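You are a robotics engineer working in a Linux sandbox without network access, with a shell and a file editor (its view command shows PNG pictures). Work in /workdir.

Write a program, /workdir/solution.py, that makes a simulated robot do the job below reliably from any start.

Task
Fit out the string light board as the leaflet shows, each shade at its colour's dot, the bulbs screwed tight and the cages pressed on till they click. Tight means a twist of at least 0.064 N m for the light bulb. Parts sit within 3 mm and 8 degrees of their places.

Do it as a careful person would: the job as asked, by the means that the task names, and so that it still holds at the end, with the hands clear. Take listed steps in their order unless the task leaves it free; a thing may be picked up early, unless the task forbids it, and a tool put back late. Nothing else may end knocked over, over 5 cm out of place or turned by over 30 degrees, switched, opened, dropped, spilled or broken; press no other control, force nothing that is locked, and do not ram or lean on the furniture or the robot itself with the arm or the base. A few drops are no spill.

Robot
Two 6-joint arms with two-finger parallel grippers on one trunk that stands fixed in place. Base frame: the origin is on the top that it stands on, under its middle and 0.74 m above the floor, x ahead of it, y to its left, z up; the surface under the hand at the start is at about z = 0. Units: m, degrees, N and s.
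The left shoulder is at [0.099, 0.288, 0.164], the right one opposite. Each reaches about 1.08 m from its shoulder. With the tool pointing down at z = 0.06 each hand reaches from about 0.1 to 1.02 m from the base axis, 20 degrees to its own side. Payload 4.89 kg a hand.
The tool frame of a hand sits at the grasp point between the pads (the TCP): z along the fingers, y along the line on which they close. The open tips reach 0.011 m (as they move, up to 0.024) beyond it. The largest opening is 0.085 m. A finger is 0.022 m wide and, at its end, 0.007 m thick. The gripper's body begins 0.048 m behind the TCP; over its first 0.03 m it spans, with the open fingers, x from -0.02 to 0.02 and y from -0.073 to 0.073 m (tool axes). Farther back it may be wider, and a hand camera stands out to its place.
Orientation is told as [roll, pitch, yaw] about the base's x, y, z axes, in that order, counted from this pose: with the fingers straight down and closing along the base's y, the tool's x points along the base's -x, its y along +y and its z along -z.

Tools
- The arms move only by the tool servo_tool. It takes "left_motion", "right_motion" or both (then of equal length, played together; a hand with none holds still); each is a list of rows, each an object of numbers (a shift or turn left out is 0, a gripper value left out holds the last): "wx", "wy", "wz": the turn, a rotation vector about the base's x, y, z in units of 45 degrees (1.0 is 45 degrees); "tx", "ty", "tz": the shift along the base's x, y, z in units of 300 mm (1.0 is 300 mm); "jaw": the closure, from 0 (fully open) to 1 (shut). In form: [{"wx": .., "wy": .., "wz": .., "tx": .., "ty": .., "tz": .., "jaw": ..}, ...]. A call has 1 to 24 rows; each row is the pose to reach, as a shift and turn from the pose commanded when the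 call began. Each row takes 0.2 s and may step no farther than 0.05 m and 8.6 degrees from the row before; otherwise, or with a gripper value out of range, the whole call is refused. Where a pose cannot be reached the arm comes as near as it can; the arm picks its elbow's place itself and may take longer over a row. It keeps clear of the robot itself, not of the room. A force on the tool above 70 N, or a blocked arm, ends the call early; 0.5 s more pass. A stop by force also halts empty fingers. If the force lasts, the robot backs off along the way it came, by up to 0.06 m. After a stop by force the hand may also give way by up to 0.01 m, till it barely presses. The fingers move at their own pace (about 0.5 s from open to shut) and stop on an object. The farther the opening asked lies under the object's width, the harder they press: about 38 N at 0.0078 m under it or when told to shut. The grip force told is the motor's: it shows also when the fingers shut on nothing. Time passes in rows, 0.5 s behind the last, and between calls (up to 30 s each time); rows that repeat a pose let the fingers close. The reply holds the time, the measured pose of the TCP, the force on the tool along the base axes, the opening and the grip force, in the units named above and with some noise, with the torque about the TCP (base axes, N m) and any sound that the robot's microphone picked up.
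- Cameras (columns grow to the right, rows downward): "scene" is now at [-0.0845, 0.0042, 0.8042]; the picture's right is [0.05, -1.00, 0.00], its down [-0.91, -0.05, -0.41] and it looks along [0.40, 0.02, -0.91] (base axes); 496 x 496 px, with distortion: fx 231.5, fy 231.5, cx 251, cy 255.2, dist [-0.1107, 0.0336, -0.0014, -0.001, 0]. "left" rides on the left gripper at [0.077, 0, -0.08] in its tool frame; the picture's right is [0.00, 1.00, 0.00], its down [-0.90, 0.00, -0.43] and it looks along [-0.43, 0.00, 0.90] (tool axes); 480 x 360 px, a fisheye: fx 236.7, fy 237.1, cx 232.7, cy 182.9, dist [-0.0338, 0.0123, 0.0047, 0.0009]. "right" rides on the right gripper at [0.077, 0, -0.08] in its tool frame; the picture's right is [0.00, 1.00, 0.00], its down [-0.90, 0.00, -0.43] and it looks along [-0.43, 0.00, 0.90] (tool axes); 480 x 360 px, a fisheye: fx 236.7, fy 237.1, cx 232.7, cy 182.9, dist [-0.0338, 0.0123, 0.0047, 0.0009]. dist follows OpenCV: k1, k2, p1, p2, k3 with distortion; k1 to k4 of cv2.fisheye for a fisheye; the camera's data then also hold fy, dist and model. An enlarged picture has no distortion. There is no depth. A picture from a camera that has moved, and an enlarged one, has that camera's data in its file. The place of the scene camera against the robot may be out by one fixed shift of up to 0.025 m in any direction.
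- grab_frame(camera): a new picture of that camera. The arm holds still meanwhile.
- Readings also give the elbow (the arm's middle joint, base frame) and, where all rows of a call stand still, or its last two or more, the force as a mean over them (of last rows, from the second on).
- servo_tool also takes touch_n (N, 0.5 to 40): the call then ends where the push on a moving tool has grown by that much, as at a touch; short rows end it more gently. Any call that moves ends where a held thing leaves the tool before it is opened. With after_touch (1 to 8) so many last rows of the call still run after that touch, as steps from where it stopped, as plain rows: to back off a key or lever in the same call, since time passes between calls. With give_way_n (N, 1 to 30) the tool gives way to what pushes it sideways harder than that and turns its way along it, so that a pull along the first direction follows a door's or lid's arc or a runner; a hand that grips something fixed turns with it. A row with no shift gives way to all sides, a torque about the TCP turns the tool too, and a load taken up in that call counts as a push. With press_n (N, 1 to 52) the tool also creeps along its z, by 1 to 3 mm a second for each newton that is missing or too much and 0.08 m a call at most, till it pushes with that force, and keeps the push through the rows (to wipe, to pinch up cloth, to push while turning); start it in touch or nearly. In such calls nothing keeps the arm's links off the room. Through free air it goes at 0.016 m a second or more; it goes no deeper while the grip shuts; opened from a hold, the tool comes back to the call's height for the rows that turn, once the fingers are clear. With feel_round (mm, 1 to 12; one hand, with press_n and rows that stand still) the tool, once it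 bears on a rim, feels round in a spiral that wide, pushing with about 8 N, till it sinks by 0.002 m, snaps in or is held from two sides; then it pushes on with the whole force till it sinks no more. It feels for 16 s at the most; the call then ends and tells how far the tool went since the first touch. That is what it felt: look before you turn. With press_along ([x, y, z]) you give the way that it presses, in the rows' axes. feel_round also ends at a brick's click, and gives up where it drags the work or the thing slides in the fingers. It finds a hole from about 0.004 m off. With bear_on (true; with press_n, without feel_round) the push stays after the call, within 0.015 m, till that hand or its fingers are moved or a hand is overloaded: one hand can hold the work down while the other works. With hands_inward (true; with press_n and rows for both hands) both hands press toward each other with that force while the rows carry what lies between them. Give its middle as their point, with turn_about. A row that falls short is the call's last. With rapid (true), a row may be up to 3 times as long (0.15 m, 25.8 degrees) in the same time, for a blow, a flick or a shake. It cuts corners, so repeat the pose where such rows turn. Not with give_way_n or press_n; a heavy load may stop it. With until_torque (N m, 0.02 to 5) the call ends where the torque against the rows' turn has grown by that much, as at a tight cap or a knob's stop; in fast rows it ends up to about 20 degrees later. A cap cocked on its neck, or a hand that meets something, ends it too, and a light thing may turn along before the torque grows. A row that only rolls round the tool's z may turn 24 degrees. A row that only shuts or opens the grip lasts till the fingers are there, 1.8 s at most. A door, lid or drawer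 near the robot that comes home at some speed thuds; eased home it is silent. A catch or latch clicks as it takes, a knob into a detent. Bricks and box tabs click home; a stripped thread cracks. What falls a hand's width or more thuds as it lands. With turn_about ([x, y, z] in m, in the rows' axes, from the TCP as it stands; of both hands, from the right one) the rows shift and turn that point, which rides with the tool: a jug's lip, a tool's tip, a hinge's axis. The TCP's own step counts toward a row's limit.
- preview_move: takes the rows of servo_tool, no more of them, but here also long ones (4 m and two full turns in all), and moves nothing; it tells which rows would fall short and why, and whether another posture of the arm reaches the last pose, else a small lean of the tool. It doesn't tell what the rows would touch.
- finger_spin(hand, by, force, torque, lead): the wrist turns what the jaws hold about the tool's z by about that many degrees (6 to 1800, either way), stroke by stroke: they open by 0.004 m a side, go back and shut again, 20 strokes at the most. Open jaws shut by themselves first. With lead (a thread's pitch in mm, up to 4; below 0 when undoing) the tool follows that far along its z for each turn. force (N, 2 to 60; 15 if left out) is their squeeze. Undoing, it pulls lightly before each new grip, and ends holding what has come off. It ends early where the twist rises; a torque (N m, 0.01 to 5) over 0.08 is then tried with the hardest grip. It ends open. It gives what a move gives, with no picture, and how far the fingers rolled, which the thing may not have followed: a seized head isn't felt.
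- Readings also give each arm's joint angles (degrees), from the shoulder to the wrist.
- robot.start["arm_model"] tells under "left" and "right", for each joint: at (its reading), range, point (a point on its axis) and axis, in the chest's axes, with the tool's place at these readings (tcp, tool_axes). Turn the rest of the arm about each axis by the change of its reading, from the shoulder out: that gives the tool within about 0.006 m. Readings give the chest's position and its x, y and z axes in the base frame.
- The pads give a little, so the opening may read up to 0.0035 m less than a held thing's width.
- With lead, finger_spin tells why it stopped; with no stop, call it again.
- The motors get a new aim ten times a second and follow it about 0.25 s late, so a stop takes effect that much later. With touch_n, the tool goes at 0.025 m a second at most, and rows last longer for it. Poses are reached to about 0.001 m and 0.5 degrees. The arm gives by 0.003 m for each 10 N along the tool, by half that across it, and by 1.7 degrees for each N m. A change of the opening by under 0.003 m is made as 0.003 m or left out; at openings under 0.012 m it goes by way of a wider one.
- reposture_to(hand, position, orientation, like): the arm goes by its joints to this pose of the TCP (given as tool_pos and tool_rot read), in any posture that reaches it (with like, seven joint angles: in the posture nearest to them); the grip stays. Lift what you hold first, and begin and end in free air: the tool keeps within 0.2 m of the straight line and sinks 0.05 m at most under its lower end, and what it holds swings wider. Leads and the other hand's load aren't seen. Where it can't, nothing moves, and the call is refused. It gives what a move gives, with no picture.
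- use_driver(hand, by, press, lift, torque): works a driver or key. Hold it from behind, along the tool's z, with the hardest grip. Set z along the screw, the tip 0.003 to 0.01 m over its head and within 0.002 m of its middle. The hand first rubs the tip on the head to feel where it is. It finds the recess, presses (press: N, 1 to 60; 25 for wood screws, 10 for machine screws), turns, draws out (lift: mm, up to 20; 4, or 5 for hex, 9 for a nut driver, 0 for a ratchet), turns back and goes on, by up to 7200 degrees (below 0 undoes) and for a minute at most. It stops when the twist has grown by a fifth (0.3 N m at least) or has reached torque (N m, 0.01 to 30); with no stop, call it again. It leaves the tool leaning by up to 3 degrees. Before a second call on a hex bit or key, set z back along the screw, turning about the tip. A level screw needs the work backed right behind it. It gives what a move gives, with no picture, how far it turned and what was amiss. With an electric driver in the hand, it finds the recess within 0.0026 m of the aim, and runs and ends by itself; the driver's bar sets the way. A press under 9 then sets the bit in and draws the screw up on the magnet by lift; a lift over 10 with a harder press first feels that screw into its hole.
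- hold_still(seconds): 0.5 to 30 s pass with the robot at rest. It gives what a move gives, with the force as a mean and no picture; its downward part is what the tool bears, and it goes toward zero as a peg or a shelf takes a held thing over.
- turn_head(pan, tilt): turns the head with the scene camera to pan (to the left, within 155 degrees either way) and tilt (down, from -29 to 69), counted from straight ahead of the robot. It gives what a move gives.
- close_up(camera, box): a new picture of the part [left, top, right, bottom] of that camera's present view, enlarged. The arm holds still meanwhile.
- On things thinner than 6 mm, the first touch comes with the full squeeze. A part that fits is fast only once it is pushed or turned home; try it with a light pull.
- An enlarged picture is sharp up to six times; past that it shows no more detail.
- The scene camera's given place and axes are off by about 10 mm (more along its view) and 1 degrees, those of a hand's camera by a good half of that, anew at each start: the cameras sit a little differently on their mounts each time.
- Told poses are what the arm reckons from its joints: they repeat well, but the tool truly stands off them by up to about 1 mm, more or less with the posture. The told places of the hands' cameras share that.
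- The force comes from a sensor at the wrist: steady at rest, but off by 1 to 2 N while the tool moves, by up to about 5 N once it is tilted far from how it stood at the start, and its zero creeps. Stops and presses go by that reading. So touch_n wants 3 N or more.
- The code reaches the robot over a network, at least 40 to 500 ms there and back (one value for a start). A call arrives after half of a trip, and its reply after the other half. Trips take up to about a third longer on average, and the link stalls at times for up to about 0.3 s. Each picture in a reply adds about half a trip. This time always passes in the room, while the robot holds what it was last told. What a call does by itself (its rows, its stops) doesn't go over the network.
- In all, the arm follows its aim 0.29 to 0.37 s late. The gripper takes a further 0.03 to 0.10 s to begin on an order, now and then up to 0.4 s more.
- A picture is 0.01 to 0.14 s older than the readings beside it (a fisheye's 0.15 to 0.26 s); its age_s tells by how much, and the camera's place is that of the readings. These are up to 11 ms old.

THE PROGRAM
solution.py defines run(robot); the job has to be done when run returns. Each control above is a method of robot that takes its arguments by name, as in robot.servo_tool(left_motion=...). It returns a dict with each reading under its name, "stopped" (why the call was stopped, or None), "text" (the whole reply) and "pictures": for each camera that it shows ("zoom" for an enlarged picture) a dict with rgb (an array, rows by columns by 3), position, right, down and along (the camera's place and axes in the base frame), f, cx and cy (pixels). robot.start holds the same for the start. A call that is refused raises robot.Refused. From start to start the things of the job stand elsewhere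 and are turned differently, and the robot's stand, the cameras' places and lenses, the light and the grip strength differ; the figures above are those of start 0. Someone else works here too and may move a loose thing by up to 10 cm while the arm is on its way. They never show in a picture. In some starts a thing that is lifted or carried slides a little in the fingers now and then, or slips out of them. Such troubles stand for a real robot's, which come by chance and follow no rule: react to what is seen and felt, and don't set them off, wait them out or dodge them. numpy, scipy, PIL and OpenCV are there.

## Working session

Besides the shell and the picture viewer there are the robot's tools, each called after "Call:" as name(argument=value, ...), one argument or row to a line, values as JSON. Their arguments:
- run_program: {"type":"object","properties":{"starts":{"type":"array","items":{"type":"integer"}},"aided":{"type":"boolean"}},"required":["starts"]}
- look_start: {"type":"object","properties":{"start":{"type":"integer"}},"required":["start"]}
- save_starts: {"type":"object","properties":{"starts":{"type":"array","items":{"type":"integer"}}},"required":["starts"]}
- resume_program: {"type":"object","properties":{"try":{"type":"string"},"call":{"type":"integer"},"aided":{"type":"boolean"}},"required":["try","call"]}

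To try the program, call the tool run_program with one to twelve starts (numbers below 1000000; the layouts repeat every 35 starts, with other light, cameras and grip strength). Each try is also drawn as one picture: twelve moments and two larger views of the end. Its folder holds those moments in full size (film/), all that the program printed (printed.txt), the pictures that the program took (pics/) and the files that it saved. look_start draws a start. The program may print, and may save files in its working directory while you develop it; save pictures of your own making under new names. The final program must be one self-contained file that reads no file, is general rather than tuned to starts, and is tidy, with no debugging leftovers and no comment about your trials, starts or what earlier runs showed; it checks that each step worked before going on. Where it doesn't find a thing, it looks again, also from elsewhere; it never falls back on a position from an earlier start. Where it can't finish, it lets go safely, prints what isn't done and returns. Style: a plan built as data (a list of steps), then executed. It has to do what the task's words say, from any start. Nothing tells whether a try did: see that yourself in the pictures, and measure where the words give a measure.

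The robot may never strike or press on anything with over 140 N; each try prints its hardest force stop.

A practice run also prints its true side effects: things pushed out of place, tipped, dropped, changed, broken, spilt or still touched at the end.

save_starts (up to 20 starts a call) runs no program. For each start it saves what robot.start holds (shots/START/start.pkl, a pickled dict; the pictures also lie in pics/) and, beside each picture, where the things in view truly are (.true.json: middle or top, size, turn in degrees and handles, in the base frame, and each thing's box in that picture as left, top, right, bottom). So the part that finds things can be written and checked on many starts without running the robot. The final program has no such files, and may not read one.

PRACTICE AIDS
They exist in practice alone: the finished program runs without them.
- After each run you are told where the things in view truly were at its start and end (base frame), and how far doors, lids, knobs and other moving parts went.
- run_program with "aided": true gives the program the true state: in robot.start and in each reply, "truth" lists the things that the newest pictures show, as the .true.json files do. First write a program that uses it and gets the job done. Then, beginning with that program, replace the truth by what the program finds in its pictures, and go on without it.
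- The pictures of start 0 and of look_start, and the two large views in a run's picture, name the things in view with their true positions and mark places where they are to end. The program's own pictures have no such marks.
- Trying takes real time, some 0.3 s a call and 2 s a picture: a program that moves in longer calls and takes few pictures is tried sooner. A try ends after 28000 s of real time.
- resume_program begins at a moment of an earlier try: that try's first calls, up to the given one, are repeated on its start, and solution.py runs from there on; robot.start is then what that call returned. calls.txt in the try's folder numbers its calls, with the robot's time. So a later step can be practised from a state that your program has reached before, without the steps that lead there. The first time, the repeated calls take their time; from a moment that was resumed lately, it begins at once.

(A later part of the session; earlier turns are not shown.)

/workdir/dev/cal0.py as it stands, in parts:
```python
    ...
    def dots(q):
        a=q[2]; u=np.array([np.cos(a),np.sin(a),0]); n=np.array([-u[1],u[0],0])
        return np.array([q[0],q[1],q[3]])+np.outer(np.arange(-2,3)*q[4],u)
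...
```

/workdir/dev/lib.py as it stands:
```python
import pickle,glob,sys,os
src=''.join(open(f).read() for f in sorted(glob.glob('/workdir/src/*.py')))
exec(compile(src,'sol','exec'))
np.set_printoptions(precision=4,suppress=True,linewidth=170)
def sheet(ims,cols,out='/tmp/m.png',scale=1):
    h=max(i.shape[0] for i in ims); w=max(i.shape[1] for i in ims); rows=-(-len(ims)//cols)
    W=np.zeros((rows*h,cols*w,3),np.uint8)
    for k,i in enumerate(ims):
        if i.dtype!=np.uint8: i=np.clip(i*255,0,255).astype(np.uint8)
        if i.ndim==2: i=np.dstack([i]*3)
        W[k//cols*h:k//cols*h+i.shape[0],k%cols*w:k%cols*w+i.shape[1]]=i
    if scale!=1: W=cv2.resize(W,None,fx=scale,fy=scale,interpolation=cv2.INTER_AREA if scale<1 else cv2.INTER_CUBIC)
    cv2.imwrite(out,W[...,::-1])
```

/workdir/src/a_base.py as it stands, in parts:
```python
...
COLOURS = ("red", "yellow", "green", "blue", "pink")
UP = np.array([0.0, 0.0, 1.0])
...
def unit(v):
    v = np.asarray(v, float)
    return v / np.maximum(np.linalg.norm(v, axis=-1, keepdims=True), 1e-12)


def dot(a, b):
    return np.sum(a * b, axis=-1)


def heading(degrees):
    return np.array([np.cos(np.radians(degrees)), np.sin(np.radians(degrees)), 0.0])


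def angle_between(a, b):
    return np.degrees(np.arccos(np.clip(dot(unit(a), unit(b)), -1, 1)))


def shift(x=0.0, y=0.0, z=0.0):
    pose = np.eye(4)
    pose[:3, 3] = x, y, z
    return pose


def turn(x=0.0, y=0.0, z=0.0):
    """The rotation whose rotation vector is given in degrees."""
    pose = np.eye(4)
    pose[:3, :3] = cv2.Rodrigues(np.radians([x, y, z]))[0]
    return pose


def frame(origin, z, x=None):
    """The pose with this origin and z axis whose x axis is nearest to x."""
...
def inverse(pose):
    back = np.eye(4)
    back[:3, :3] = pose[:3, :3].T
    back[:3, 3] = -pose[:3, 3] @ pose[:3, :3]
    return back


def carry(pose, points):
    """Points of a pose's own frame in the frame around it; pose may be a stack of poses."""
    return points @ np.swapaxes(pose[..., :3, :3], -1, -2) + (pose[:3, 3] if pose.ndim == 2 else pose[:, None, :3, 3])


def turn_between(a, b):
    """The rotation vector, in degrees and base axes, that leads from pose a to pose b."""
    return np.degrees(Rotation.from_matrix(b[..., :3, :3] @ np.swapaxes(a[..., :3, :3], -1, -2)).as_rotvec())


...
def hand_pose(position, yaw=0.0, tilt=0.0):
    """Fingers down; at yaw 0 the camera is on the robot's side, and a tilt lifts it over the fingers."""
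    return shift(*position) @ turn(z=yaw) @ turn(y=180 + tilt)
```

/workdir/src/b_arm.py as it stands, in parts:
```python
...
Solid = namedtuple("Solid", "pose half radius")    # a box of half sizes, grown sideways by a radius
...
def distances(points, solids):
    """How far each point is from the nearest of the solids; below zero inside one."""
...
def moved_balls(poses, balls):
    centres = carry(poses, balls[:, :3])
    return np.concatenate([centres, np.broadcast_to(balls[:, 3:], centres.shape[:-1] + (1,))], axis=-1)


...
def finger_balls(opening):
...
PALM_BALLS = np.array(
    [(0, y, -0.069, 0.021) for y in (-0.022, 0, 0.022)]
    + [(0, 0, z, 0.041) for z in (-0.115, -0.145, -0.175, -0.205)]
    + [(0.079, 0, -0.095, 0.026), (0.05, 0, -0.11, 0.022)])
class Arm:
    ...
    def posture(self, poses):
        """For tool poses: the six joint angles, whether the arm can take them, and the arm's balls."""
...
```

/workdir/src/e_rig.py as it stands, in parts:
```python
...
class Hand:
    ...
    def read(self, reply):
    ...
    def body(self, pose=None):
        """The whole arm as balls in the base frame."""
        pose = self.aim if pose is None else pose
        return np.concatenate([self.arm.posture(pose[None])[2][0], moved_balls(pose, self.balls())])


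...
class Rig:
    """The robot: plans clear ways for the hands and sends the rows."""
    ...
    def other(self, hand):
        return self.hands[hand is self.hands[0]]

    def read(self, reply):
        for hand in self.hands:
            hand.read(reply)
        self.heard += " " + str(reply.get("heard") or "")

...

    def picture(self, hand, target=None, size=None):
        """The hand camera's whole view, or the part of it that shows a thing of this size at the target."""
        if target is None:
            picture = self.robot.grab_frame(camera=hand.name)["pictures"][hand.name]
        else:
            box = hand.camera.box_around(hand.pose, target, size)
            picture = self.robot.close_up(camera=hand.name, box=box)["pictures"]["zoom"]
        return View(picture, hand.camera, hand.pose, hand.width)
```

View /tmp/m.png

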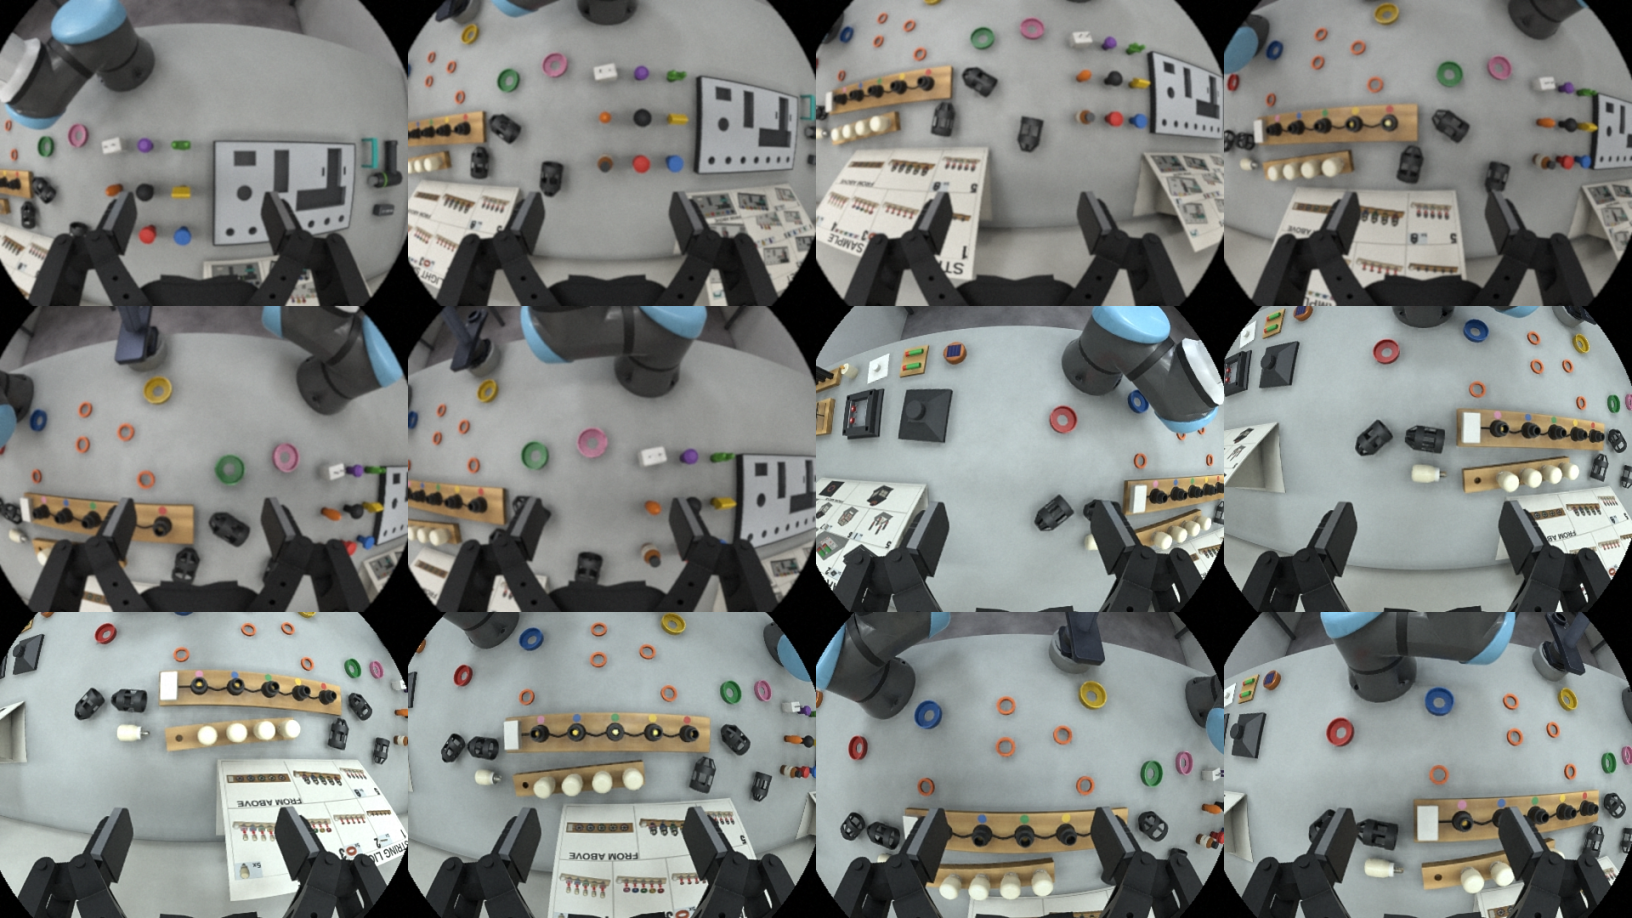

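```bash
cd /workdir; cat > src/c_view.py <<'EOF'
# ---------------------------------------------------------------- cameras and colours

HUES = {"orange": (17, 7, 0.22), "red": (1, 8, 0.22), "yellow": (47, 7, 0.25), "green": (130, 40, 0.13),
        "blue": (219, 20, 0.2), "pink": (334, 16, 0.12), "wood": (33, 8, 0.22)}    # hue, spread, least saturation


def ramp(value, low, high):
    return np.clip((value - low) / (high - low), 0, 1)


def likeness(colour, rgb):
    """How much each pixel, given as a multiple of the table's grey, looks like the colour: 0 to 1."""
    hsv = cv2.cvtColor(rgb.reshape(-1, 1, 3).astype(np.float32), cv2.COLOR_RGB2HSV).reshape(rgb.shape)
    hue, saturation, value = hsv[..., 0], hsv[..., 1], hsv[..., 2]
    if colour in HUES:
        middle, spread, least = HUES[colour]
        off = (hue - middle + 180) % 360 - 180
        return np.exp(-(off / spread) ** 4 / 2) * ramp(saturation, 0.6 * least, 1.4 * least) * ramp(value, 0.12, 0.22)
    warmth = (np.minimum(rgb[..., 0], rgb[..., 1]) - rgb[..., 2]) / np.maximum(value, 0.05)
    if colour == "black":
        return ramp(value, 0.62, 0.36) * ramp(saturation * value, 0.16, 0.08)
    if colour == "cream":
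        return ramp(warmth, 0.025, 0.06) * ramp(saturation, 0.36, 0.26) * ramp(value + 3 * warmth, 0.85, 1.2)
    if colour == "white":
        return ramp(warmth, 0.06, 0.03) * ramp(saturation, 0.2, 0.1) * ramp(value, 1.05, 1.3)
    if colour == "paper":
        return ramp(value, 1.08, 1.28) * ramp(saturation, 0.25, 0.15)
    if colour == "metal":
        return ramp(saturation, 0.3, 0.2)
    return np.maximum.reduce([ramp(saturation, 0.12, 0.24), ramp(value, 0.58, 0.42), ramp(value, 1.25, 1.45)])


def told_pose(picture):
    return frame(picture["position"], picture["along"], np.asarray(picture["right"], float))


def project(picture, local):
    """Pixel positions of points given in the camera's frame."""
    radius = np.maximum(np.hypot(local[..., 0], local[..., 1]), 1e-9)
    if picture.get("model") == "fisheye":
        angle = np.arctan2(radius, local[..., 2])
        scale = angle * np.polyval([*picture["dist"][::-1], 1], angle ** 2) / radius
    else:
        scale = 1 / np.maximum(local[..., 2], 1e-4)
    return (picture["cx"] + picture["f"] * scale * local[..., 0],
            picture["cy"] + picture.get("fy", picture["f"]) * scale * local[..., 1])


class Camera:
    """A hand camera: its lens, its told place on the hand and the correction found for that place."""

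    def __init__(self, picture, tool):
        self.lens = picture
        self.mount = inverse(tool) @ told_pose(picture)
        self.correction = np.eye(4)

    def box_around(self, tool, target, size):
        local = carry(inverse(tool @ self.mount @ self.correction), np.asarray(target))
        rows, columns = self.lens["rgb"].shape[:2]
        half = min(self.lens["f"] * size / np.linalg.norm(local), rows) / 2
        u, v = np.clip(project(self.lens, local), half, (columns - half, rows - half))
        return [int(u - half), int(v - half), int(u + half), int(v + half)]


class View:
    """One picture, with its colours scaled by the table's grey and with the robot's body (balls) as a mask."""

    def __init__(self, picture, camera, tool, blockers):
        self.picture, self.camera, self.tool, self.blockers = picture, camera, tool, blockers
        self.told = told_pose(picture)
        self.rgb = cv2.GaussianBlur(picture["rgb"].astype(np.float32), (0, 0), 0.7)
        table = grid((0.26, 0), (0.28, 0.8), 0.012, 0)
        grey = self.colours(table)[self.sees(table)]
        grey = grey[(grey.min(axis=1) > 0.78 * grey.max(axis=1)) & (grey.min(axis=1) > 60)]
        self.rgb /= np.median(grey, axis=0) if len(grey) > 10 else 150

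    @property
    def pose(self):
        return self.told @ self.camera.correction

    @property
    def origin(self):
        return self.pose[:3, 3]

    def pixel_size(self, points):
        return np.linalg.norm(points - self.origin, axis=-1) / self.picture["f"]

    def colours(self, points):
        """The picture's colours at a two-dimensional array of points."""
        u, v = project(self.picture, carry(inverse(self.pose), points))
        return cv2.remap(self.rgb, u.astype(np.float32), v.astype(np.float32), cv2.INTER_LINEAR)

    def sees(self, points):
        """Which points lie in the picture and aren't hidden by the robot."""
        local = carry(inverse(self.pose), points)
        u, v = project(self.picture, local)
        rows, columns = self.rgb.shape[:2]
        depth = np.linalg.norm(local, axis=-1)
        seen = (u > 3) & (u < columns - 4) & (v > 3) & (v < rows - 4) & (local[..., 2] > 0.56 * depth)
        rays = (local[seen] / depth[seen][:, None]).astype(np.float32)
        centres = carry(inverse(self.pose), self.blockers[:, :3])
        spans, radii = np.linalg.norm(centres, axis=1), self.blockers[:, 3] + 0.0012
        ahead = (spans > radii + 0.012) & (centres[:, 2] > 0)
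        along = rays @ centres[ahead].T.astype(np.float32)
        grazing = np.sqrt(spans[ahead] ** 2 - radii[ahead] ** 2)
        seen[seen] = ~((along > grazing) & (along < depth[seen][:, None] + 0.3 * radii[ahead])).any(axis=1)
        return seen


def grid(centre, half, pixel, height):
    """Points on a level plane; rows run along y and columns along x."""
    steps = np.round(np.broadcast_to(half, 2) / pixel).astype(int)
    x, y = np.meshgrid(*(centre[k] + pixel * np.arange(-steps[k], steps[k] + 1) for k in (0, 1)))
    return np.stack([x, y, np.full(x.shape, height)], axis=-1)


# ---------------------------------------------------------------- shapes

def circle(radius, z, count=24, centre=(0, 0)):
    angles = np.linspace(0, 2 * np.pi, count, endpoint=False)
    return np.column_stack([centre[0] + radius * np.cos(angles), centre[1] + radius * np.sin(angles), np.full(count, z)])


def box_corners(x, y, z):
    return np.array([(a, b, c) for a in x for b in y for c in z], float)


# A patch of one colour in a thing's silhouette: the hull of some points, less what shows through all the holes.
Blot = namedtuple("Blot", "colour weight points holes", defaults=((),))


class Shape:
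    """A round part. Each of its pieces is a colour with rows of height, inner and outer radius in millimetres."""

    def __init__(self, kind, pieces, pace=0.04):
        self.kind, self.pace = kind, pace
        rows = np.concatenate([rows for _, rows in pieces])
        middle = (rows[:, 0].min() + rows[:, 0].max()) / 2
        self.pieces = [(colour, (np.array(rows, float) - (middle, 0, 0)) / 1000) for colour, rows in pieces]
        self.half_length = (rows[:, 0].max() - middle) / 1000
        self.radius = rows[:, 2].max() / 1000
        self.size = np.hypot(self.half_length, self.radius)
        self.flat = self.half_length < self.radius
        self.colour = pieces[-1][0]
        self.blots = self.make_blots()
        self.balls = self.make_balls()

    def make_blots(self):
        def hull(colour):
            return np.concatenate([circle(r, z) for tint, rows in self.pieces if tint == colour for z, _, r in rows])
        if self.flat:
            return [Blot(self.colour, 1, hull(self.colour), [circle(r, z) for z, r, _ in self.pieces[0][1]])]
        if any(colour == "white" for colour, _ in self.pieces):
            return [Blot(self.colour, 0.75, hull(self.colour)), Blot("white", 0.25, hull("white"))]
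        return [Blot(self.colour, 1, hull(self.colour))]

    def make_balls(self):
        radius = self.half_length if self.flat else 0.008
        heights = np.linspace(radius - self.half_length, self.half_length - radius, 1 if self.flat else 5)
        rows = np.concatenate([rows for _, rows in self.pieces])
        rings = [circle(max(np.interp(z, rows[:, 0], rows[:, 2]) - radius, 0), z, 10) for z in heights]
        return np.column_stack([np.concatenate(rings), np.full(10 * len(rings), radius)])

    def contains(self, points):
        radius, z = np.hypot(points[..., 0], points[..., 1]), points[..., 2]
        inside = np.zeros(z.shape, bool)
        for _, rows in self.pieces:
            inside |= (radius >= np.interp(z, rows[:, 0], rows[:, 1])) & (radius < np.interp(z, rows[:, 0], rows[:, 2], 0, 0))
        return inside

    def outline(self, eye):
        """Points of the silhouette seen from the eye, their outward normals and colours, in the part's frame."""
        points, tangents, outward, colours = [], [], [], []
        bearing, distance = np.arctan2(eye[1], eye[0]), max(np.hypot(eye[0], eye[1]), 1e-6)
        for colour, rows in self.pieces:
            before = len(points)
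            for column, sign in ((2, 1), (1, -1)):
                for k, (z, r) in enumerate(rows[:, [0, column]]):
                    if r == 0:
                        continue
                    spokes = circle(1, 0, 12 + int(r / 0.0006))
                    end = (k == len(rows) - 1) - (k == 0)
                    points += list(spokes * r + z * UP)
                    tangents += list(np.cross(UP, spokes))
                    outward += list(sign * spokes + end * UP)
                    if end > 0 or sign < 0 or rows[k + 1, 0] - z < 0.003:
                        continue
                    rise, flare = rows[k + 1, 0] - z, rows[k + 1, column] - r
                    cosine = (r + flare / rise * (eye[2] - z)) / distance
                    for side in (-1, 1) if abs(cosine) < 1 else ():
                        spoke = heading(np.degrees(bearing + side * np.arccos(cosine)))
                        for share in np.arange(0.0012, rise, 0.0024) / rise:
                            points.append(spoke * (r + share * flare) + (z + share * rise) * UP)
                            tangents.append(spoke * flare + rise * UP)
                            outward.append(spoke)
            colours += [colour] * (len(points) - before)
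        points = np.array(points)
        rays = unit(points - eye)
        normals = unit(np.cross(tangents, rays))
        normals *= np.sign(dot(normals, np.array(outward)))[:, None]
        depths = np.linspace(-self.size, self.size, 90) - dot(points, rays)[:, None]
        passing = (points + 0.00008 * normals)[:, None] + depths[..., None] * rays[:, None]
        free = ~self.contains(passing).any(axis=1)
        return points[free], normals[free], np.array(colours)[free]

    def solid(self, pose):
        return Solid(pose, (0, 0, self.half_length), self.radius)


RING = Shape("ring", [("orange", [(0, 11.8, 18), (8, 11.8, 18)])], pace=0.02)
SHADES = {colour: Shape("shade", [(colour, [(0, 12, 29), (3, 12, 29), (3.01, 26.5, 29), (17, 26.5, 29)])])
          for colour in COLOURS}
BULB = Shape("bulb", [("metal", [(0, 0, 3.5), (4, 0, 6.5), (19, 0, 6.5)]),
                      ("white", [(19, 0, 14.5), (29, 0, 14.5)]),
                      ("cream", [(29, 0, 14.5), (37, 0, 17.6), (43, 0, 18.5), (66, 0, 18.5), (71, 0, 16.5), (74, 0, 11)])])
CAGE = Shape("cage", [("black", [(0, 22.4, 25.4), (15.5, 22.4, 25.4)]),
                      ("black", [(39.5, 22.4, 25.4), (56, 22.4, 25.4)]),
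                      ("black", [(73, 0, 12), (76, 0, 12)])])
SOCKET = Shape("socket", [("black", [(20, 0, 19), (23, 0, 19), (23.01, 0, 16), (45, 0, 16), (45.01, 0, 11.4), (61, 0, 11.4)])])

# The board's frame lies on the table under its middle socket; x points away from the dots, y to the red one.
SOCKET_Y = 0.078 * np.arange(2, -3, -1)
DOT_X, DOT_Z, DOT_RADIUS = -0.030, 0.0205, 0.0085
PLANK = Solid(shift(-0.001, -0.014, 0.010), (0.040, 0.230, 0.010), 0)
SWITCH_BOX = Solid(shift(0, -0.215, 0.030), (0.027, 0.017, 0.012), 0)
BOARD_BLOTS = [Blot("wood", 0.4, box_corners((-0.041, 0.039), (-0.244, 0.216), (0.02,)))] + [
    Blot(colour, 0.12, circle(DOT_RADIUS, DOT_Z, 12, (DOT_X, y))) for colour, y in zip(COLOURS, SOCKET_Y)]

TRAY = Solid(shift(z=0.013), (0.021, 0.146, 0.013), 0)
TRAY_BLOTS = [Blot("wood", 1, box_corners((-0.021, 0.021), (-0.146, 0.146), (0, 0.026)))]

# The leaflet's frame lies under the middle of its lower edge; the sheet leans back along x.
LEAFLET = [Solid(turn(y=20) @ shift(0.01, 0, 0.15), (0.01, 0.212, 0.155), 0),
           Solid(shift(0.13, 0, 0.1), (0.07, 0.212, 0.1), 0)]
LEAFLET_BLOTS = [Blot("paper", 1, carry(turn(y=20), box_corners((0,), (-0.21, 0.21), (0.008, 0.2))))]


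def placed(pose, solids):
    return [solid._replace(pose=pose @ solid.pose) for solid in solids]


EOF
cat > src/d_find.py <<'EOF'
# ---------------------------------------------------------------- finding things

TABLE_CENTRE, TABLE_HALF = (0.33, 0.0), (0.34, 0.72)


def shadow(points, eye, height):
    """Where the rays from the eye through the points meet a level plane."""
    drop = np.maximum(eye[2] - points[:, 2:], 0.02)
    return eye[:2] + (points[:, :2] - eye[:2]) * (eye[2] - height) / drop


def stencil(blot, pose, eye, height, half, pixel):
    """A blot's silhouette on the plane around the pose: positive inside, negative on a band around it."""
    steps = np.round(np.asarray(half) / pixel).astype(int)

    def fill(points):
        corners = (shadow(carry(pose, points), eye, height) - pose[:2, 3]) / pixel + steps
        mask = np.zeros(2 * steps[::-1] + 1, np.uint8)
        return cv2.fillConvexPoly(mask, cv2.convexHull(np.round(16 * corners).astype(np.int32)), 1, shift=4)

    inside = fill(blot.points)
    around = cv2.dilate(inside, cv2.getStructuringElement(cv2.MORPH_ELLIPSE, (7, 7)))
    if blot.holes:
        inside -= np.minimum.reduce([inside] + [fill(hole) for hole in blot.holes])
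    around -= inside
    return (blot.weight * (inside / max(inside.sum(), 1) - around / max(around.sum(), 1))).astype(np.float32)


def match(views, blots, poses, reach, half, pixel):
    """Shifts each pose over the table by up to the reach; gives the best shift of each as (score, pose), best first."""
    centre, height = poses[0][:2, 3], np.mean(carry(poses[0], blots[0].points)[:, 2].clip(0, 0.04))
    half = np.round(np.broadcast_to(half, 2) / pixel) * pixel
    reach = np.round(np.broadcast_to(reach, 2) / pixel) * pixel
    points = grid(centre, half + reach, pixel, height)
    scores, weights = [0.0] * len(poses), [0.0] * len(poses)
    for view in views:
        seen, rgb = view.sees(points).astype(np.float32), view.colours(points)
        for blot in blots:
            like = likeness(blot.colour, rgb).astype(np.float32)
            if blot.colour == "black":    # a cage's windows count as part of it
                like = (like + cv2.morphologyEx(like, cv2.MORPH_CLOSE, np.ones((7, 7)))) / 2
            evidence = (like - 0.5) * seen
            for k, pose in enumerate(poses):
                mask = stencil(blot, pose, view.origin, height, half, pixel)
                scores[k] = scores[k] + cv2.matchTemplate(evidence, mask, cv2.TM_CCORR)
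                weights[k] = weights[k] + (cv2.matchTemplate(seen, np.abs(mask), cv2.TM_CCORR) / 2
                                           if seen.min() == 0 else blot.weight)
    found = []
    for pose, score, weight in zip(poses, scores, weights):
        _, best, _, at = cv2.minMaxLoc((score / np.maximum(weight, 0.8 + 0.3 * (len(views) - 1))).astype(np.float32))
        found.append((best, shift(*(np.array(at) * pixel - reach)) @ pose))
    return sorted(found, key=lambda item: -item[0])


def find_flat(views, blots, half, centre=TABLE_CENTRE, reach=(0.3, 0.45), pixel=0.004):
    """The best place of the board, the tray or the leaflet, which all stand across the table."""
    poses = [shift(*centre) @ turn(z=yaw) for yaw in range(-24, 25, 4)]
    pose = match(views, blots, poses, reach, half, pixel)[0][1]
    return match(views, blots, [pose @ turn(z=yaw) for yaw in np.arange(-3, 3.1)], 0.012, half, pixel * 0.6)[0]


def edge_offsets(view, points, normals, colours, reach):
    """How far outside each point, along its normal, a patch of its colour ends; and how plain that edge is."""
    pixel = view.pixel_size(points)[:, None]
    count = int(2 * max(reach / np.median(pixel), 2)) + 6
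    offsets = np.arange(-count, count + 1) * pixel / 2
    rgb = view.colours(points[:, None] + offsets[..., None] * normals[:, None])
    like = np.zeros(offsets.shape)
    for colour in set(colours):
        like[colours == colour] = likeness(colour, rgb[colours == colour])
    change = np.linalg.norm(rgb[:, 8:-4] - rgb[:, 4:-8], axis=-1)
    inside, outside = np.maximum(like[:, :-12], like[:, 2:-10]), np.minimum(like[:, 12:], like[:, 10:-2])
    plain = np.where(np.isin(colours, ("metal", "white"))[:, None], 0.3, np.clip(inside - outside, 0, 1) + 0.1 * inside)
    offsets = offsets[:, 6:-6]
    strength = change * plain * np.exp(-0.5 * (offsets / np.maximum(reach, 2 * pixel)) ** 2)
    rows, peak = np.arange(len(points)), strength.argmax(axis=1)
    near = np.abs(np.arange(offsets.shape[1]) - peak[:, None]) <= 3
    top = np.maximum(change - 0.75 * change[rows, peak][:, None], 0) * near + 1e-9 * near
    return dot(top, offsets) / top.sum(axis=1), np.minimum(change[rows, peak] * plain[rows, peak] / 0.06, 1)


def robust_step(jacobian, offsets, weights, scale, prior_rows, prior_offsets):
    """The least-squares step that heeds the prior and gives little weight to offsets far beyond the scale."""
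    step = np.zeros(jacobian.shape[1])
    for _ in range(6):
        trust = weights / (1 + ((offsets - jacobian @ step) / scale) ** 2) ** 2 / (3 * scale) ** 2
        step = np.linalg.solve((jacobian.T * trust) @ jacobian + prior_rows.T @ prior_rows,
                               (jacobian.T * trust) @ offsets + prior_rows.T @ prior_offsets)
    return step


def nudged(pose, step):
    """The pose shifted, and turned about its own origin, by a step in base axes."""
    moved = turn(*np.degrees(step[3:6])) @ pose
    moved[:3, 3] = pose[:3, 3] + step[:3]
    return moved


def fit(views, outline, pose, spread, axes=np.eye(3), reach=0.005):
    """Moves a pose till its outline lies on the edges in the views; gives it with the share of edges found.

    spread: how far it may shift along (m) and turn about (degrees) each of the axes.
    """
    first, support = pose, 0.0
    prior = np.kron(np.eye(2), axes.T) / np.r_[spread[:3], np.radians(spread[3:])][:, None]
    for share in (1, 0.7, 0.45, 0.3, 0.2, 0.2):
        rows = []
        for view in views:
            points, normals, colours = outline(carry(inverse(pose), view.origin))
            points, normals = carry(pose, points), normals @ pose[:3, :3].T
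            seen = view.sees(points)
            if seen.sum() > 5:
                points, normals = points[seen], normals[seen]
                rows.append(np.column_stack([normals, np.cross(points - pose[:3, 3], normals), *edge_offsets(
                    view, points, normals, colours[seen], share * reach), view.pixel_size(points)]))
        if not rows:
            return first, 0.0
        rows = np.concatenate(rows)
        scale = np.maximum(0.5 * share * reach, 0.6 * rows[:, 8])
        so_far = np.r_[pose[:3, 3] - first[:3, 3], np.radians(turn_between(first, pose))]
        step = robust_step(rows[:, :6], rows[:, 6], rows[:, 7], scale, prior, -prior @ so_far)
        close = np.abs(rows[:, 6] - rows[:, :6] @ step) < np.maximum(0.0007, rows[:, 8])
        pose, support = nudged(pose, step), np.sum(rows[:, 7] * close) / max(len(rows), 30)
    return pose, support


def dot_outline(eye):
    """The rims of the board's five dots."""
    spokes = np.tile(circle(1, 0, 28), (5, 1))
    points = np.repeat([(DOT_X, y, DOT_Z) for y in SOCKET_Y], 28, axis=0) + DOT_RADIUS * spokes
    normals = unit(np.cross(np.cross(UP, spokes), points - eye))
    return points, normals * np.sign(dot(normals, spokes))[:, None], np.repeat(COLOURS, 28)


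def fit_board(views, pose, reach=0.005):
    level = frame((*pose[:2, 3], 0), UP, pose[:3, 0])
    return fit(views, dot_outline, level, (0.02, 0.02, 0.0003, 0.01, 0.01, 5), reach=reach)


def calibrate(views, boards):
    """Corrects a camera's place on its hand from views of the board, each with a rough pose of the board in it.

    Gives the board's pose and the share of the dots' edges that agree with it.
    """
    camera, board = views[0].camera, boards[0]
    sightings = [dot_sightings(view, fit_board([view], rough)[0]) for view, rough in zip(views, boards)]

    def errors(step):
        camera.correction = nudged(np.eye(4), step[:6])
        pose = nudged(board, np.r_[step[6:8], 0, 0, 0, step[8]])
        off = [dot(carry(inverse(view.pose) @ pose, points), planes) for view, (points, planes) in zip(views, sightings)]
        return np.concatenate(off + [step[:6] * (0.02, 0.02, 0.02, 0.01, 0.01, 0.01)])

    step = least_squares(errors, np.zeros(9), x_scale=0.01, loss="soft_l1", f_scale=0.001).x
    step = least_squares(errors, step, x_scale=0.01, loss="cauchy", f_scale=0.0003).x
    agreed = np.sum(np.abs(errors(step)) < 0.0007) / max(len(errors(step)), 200)
    return nudged(board, np.r_[step[6:8], 0, 0, 0, step[8]]), agreed


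def dot_sightings(view, board):
    """The rim points of the dots that the view shows plainly, each with the camera-frame plane it was seen in."""
    back = inverse(view.pose)
    rims, normals, colours = dot_outline(carry(inverse(board), view.origin))
    points, normals = carry(board, rims), normals @ board[:3, :3].T
    offsets, weights = edge_offsets(view, points, normals, colours, 0.002)
    good = view.sees(points) & (weights > 0.5)
    good &= np.repeat(good.reshape(5, -1).mean(axis=1) > 0.6, len(good) // 5)
    rays = unit(carry(back, points + offsets[:, None] * normals))
    normals = normals @ back[:3, :3].T
    return rims[good], unit(normals - dot(normals, rays)[:, None] * rays)[good]


def resting_poses(shape, centre, anyhow=False):
    """The ways a part usually rests at a place on the table; with anyhow, also on top of things and leaning."""
    def lying(tilt, height, step=15):
        return [frame((*centre[:2], height), (turn(z=yaw) @ turn(y=tilt))[:3, 2]) for yaw in range(0, 360, step)]

    upright = shape.half_length + (0.007 if shape is BULB else 0)
    poses = [shift(*centre[:2], upright)] + ([] if shape.flat else lying(90, shape.radius))
    if shape is BULB or anyhow:
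        poses += lying(45, (shape.half_length + shape.radius * (0.3 if shape is BULB else 1)) * 0.7, 30)
    if anyhow:
        poses += [shift(*centre[:2], shape.half_length + 0.02)] + lying(90, shape.radius + 0.015, 30)
        poses += [frame((*centre[:2], shape.half_length), -UP)]
    return poses


def best_views(views, point, count=3):
    """The views that look most steeply at the point and see all round it."""
    around = point + circle(0.025, 0, 8)
    useful = [view for view in views if view.sees(around).sum() >= 6]
    return sorted(useful, key=lambda view: angle_between(view.origin - point, UP))[:count]


def plan_map(views, colour, points):
    """The likeness to a colour on a grid, as a mean over the views that see each point, the steep ones foremost."""
    total, weight = 0.0, 1e-6
    for view in views:
        steep = unit(view.origin - points)[..., 2] ** 6 * view.sees(points)
        total, weight = total + steep * likeness(colour, view.colours(points)), weight + steep
    return (total / weight).astype(np.float32)


def find_parts(views, shape, centre=TABLE_CENTRE, reach=TABLE_HALF, ignore=(), anyhow=False):
    """The likely poses of parts of a shape as (score, pose), best first; none inside the solids to be ignored."""
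    pixel = 0.003
    points = grid(centre, reach, pixel, 0.8 * shape.half_length)
    width = int(1.7 * shape.radius / pixel) | 1
    blobs = cv2.blur(plan_map(views, shape.colour, points), (width, width))
    blobs[distances(points, ignore) < 0] = 0
    found = []
    for _ in range(30):
        _, best, _, (column, row) = cv2.minMaxLoc(blobs)
        if best < (0.12 if shape is RING else 0.25):
            break
        seed = points[row, column]
        cv2.circle(blobs, (column, row), int((shape.radius + 0.008) / pixel), 0, -1)
        near = best_views(views, seed)
        if near:
            half = 1.6 * shape.size + 0.012
            found.append(match(near, shape.blots, resting_poses(shape, seed, anyhow), 0.024, half, 0.002)[0])
    kept = []
    for score, pose in sorted(found, key=lambda item: -item[0]):
        apart = all(np.linalg.norm((pose - other)[:2, 3]) > 1.7 * shape.radius for _, other in kept)
        if score > 0.25 and apart and distances(pose[:3, 3], ignore) > 0:
            kept.append((score, pose))
    return kept


EOF
sed -i 's/return View(picture, hand.camera, hand.pose, hand.width)/return View(picture, hand.camera, hand.pose, self.blockers(hand))/' src/e_rig.py
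python3 - <<'EOF'
s=open('/workdir/src/e_rig.py').read()
s=s.replace('''    def picture(self, hand''','''    def blockers(self, hand):
        """The robot's own parts that may stand in the way of this hand's camera."""
        fingers = np.concatenate([finger_balls(hand.width), PALM_BALLS[:3]])
        return np.concatenate([hand.arm.posture(hand.pose[None])[2][0, :-6], moved_balls(hand.pose, fingers),
                               self.other(hand).body()])

    def picture(self, hand''')
open('/workdir/src/e_rig.py','w').write(s)
EOF
cat >> dev/lib.py <<'EOF'
def load_survey(s,run='010'):
    class R: start=pickle.load(open(f'/workdir/shots/{s}/start.pkl','rb'))
    rig=Rig(R); D=pickle.load(open(f'/workdir/runs/{run}_start{s}/data.pkl','rb')); V=[]; T={}
    for h in rig.hands: h.aim=hand_pose((0.4,0.55*h.side,0.36))
    for hn,pose,w,c,tr in D['views']:
        h=rig.hands[hn=='right']; h.pose=pose; h.width=w
        V.append(View(c,h.camera,pose,rig.blockers(h)))
        for t in tr or []: T[(t['name'],tuple(np.round(t['centre'],2)))]=t
    return rig,V,list(T.values())
def draw(view,items,scale=2):
    im=cv2.resize(view.picture['rgb'],None,fx=scale,fy=scale,interpolation=cv2.INTER_CUBIC)
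    for pts,col in items:
        u,v=project(view.picture,carry(inverse(view.pose),pts))
        for a,b in zip(u,v):
            if abs(a)<2e3 and abs(b)<2e3: cv2.circle(im,(int((a+0.5)*scale*16-8),int((b+0.5)*scale*16-8)),12,col,-1,cv2.LINE_AA,4)
    return im
def outl(view,shape,pose):
    p=carry(pose,shape.outline(carry(inverse(pose),view.origin))[0]); return p[view.sees(p)]
EOF
cat > dev/t_survey.py <<'EOF'
exec(open('dev/lib.py').read())
import time
for s in map(int,sys.argv[1:]):
    rig,V,T=load_survey(s); t0=time.time()
    tb=[t for t in T if t['name']=='light board'][0]
    mid=[V[i] for i in (2,3,8,9)]
    sc,B=find_flat(mid,BOARD_BLOTS,(0.16,0.27)); 
    st,TR=find_flat(mid,TRAY_BLOTS,(0.11,0.17),B[:2,3]+(0.12,0),(0.05,0.2))
    sl,LF=find_flat(mid,LEAFLET_BLOTS,(0.08,0.26),B[:2,3]+(0.22,0),(0.1,0.2))
    yaw=lambda P:round(np.degrees(np.arctan2(P[1,0],P[0,0])),1)
    print(s,'board %.2f'%sc,(B[:2,3]-tb['centre'][:2]).round(3),yaw(B),tb['yaw']+90,'tray %.2f'%st,(TR[:2,3]-B[:2,3]).round(3),yaw(TR),'leaf %.2f'%sl,(LF[:2,3]-B[:2,3]).round(3),yaw(LF),'%.1fs'%(time.time()-t0))
    ign=placed(B,[PLANK._replace(half=(0.04,0.23,0.1))])+placed(LF,[Solid(shift(0.2,0,0),(0.2,0.212,0.3),0)])
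    line=''; ims=[]; allp=[]
    for shape in [RING,BULB,CAGE]+list(SHADES.values()):
        F=find_parts(V,shape,ignore=ign); line+=' |'+shape.colour[:3]
        for sc,P in F[:7]:
            tt=[t for t in T if t['name'].endswith(shape.kind) and (shape.kind!='shade' or shape.colour in t['name']) and np.linalg.norm(P[:2,3]-t['centre'][:2])<0.02]
            line+=' %d%s'%(sc*100,'*' if tt else ''); allp.append((shape,P,sc))
    print('   ',line,'%.1fs'%(time.time()-t0))
    if len(sys.argv)==2:
        for v in mid:
            it=[(outl(v,sh,P),(255,0,255) if sc>0.45 else (0,255,255)) for sh,P,sc in allp]
            it+=[(carry(P,b.points),(255,0,0)) for P,BL in ((B,BOARD_BLOTS),(TR,TRAY_BLOTS),(LF,LEAFLET_BLOTS)) for b in BL]
            ims.append(draw(v,it))
        sheet(ims,2,scale=0.85)
EOF
python3 dev/t_survey.py 3
```

```text
3 board 0.40 [0.    0.022] 0.0 0.0 tray 0.25 [ 0.1   -0.086] 6.0 leaf 0.51 [0.16  0.096] 1.0 1.5s
     |ora 68* 67* 65* 60* 57* |cre 57 47 42* 40* 39* |bla 75 75 66* 63 60* 54 54 |red 75* |yel 51* |gre 66* |blu 74* |pin 63* 13.4s
```

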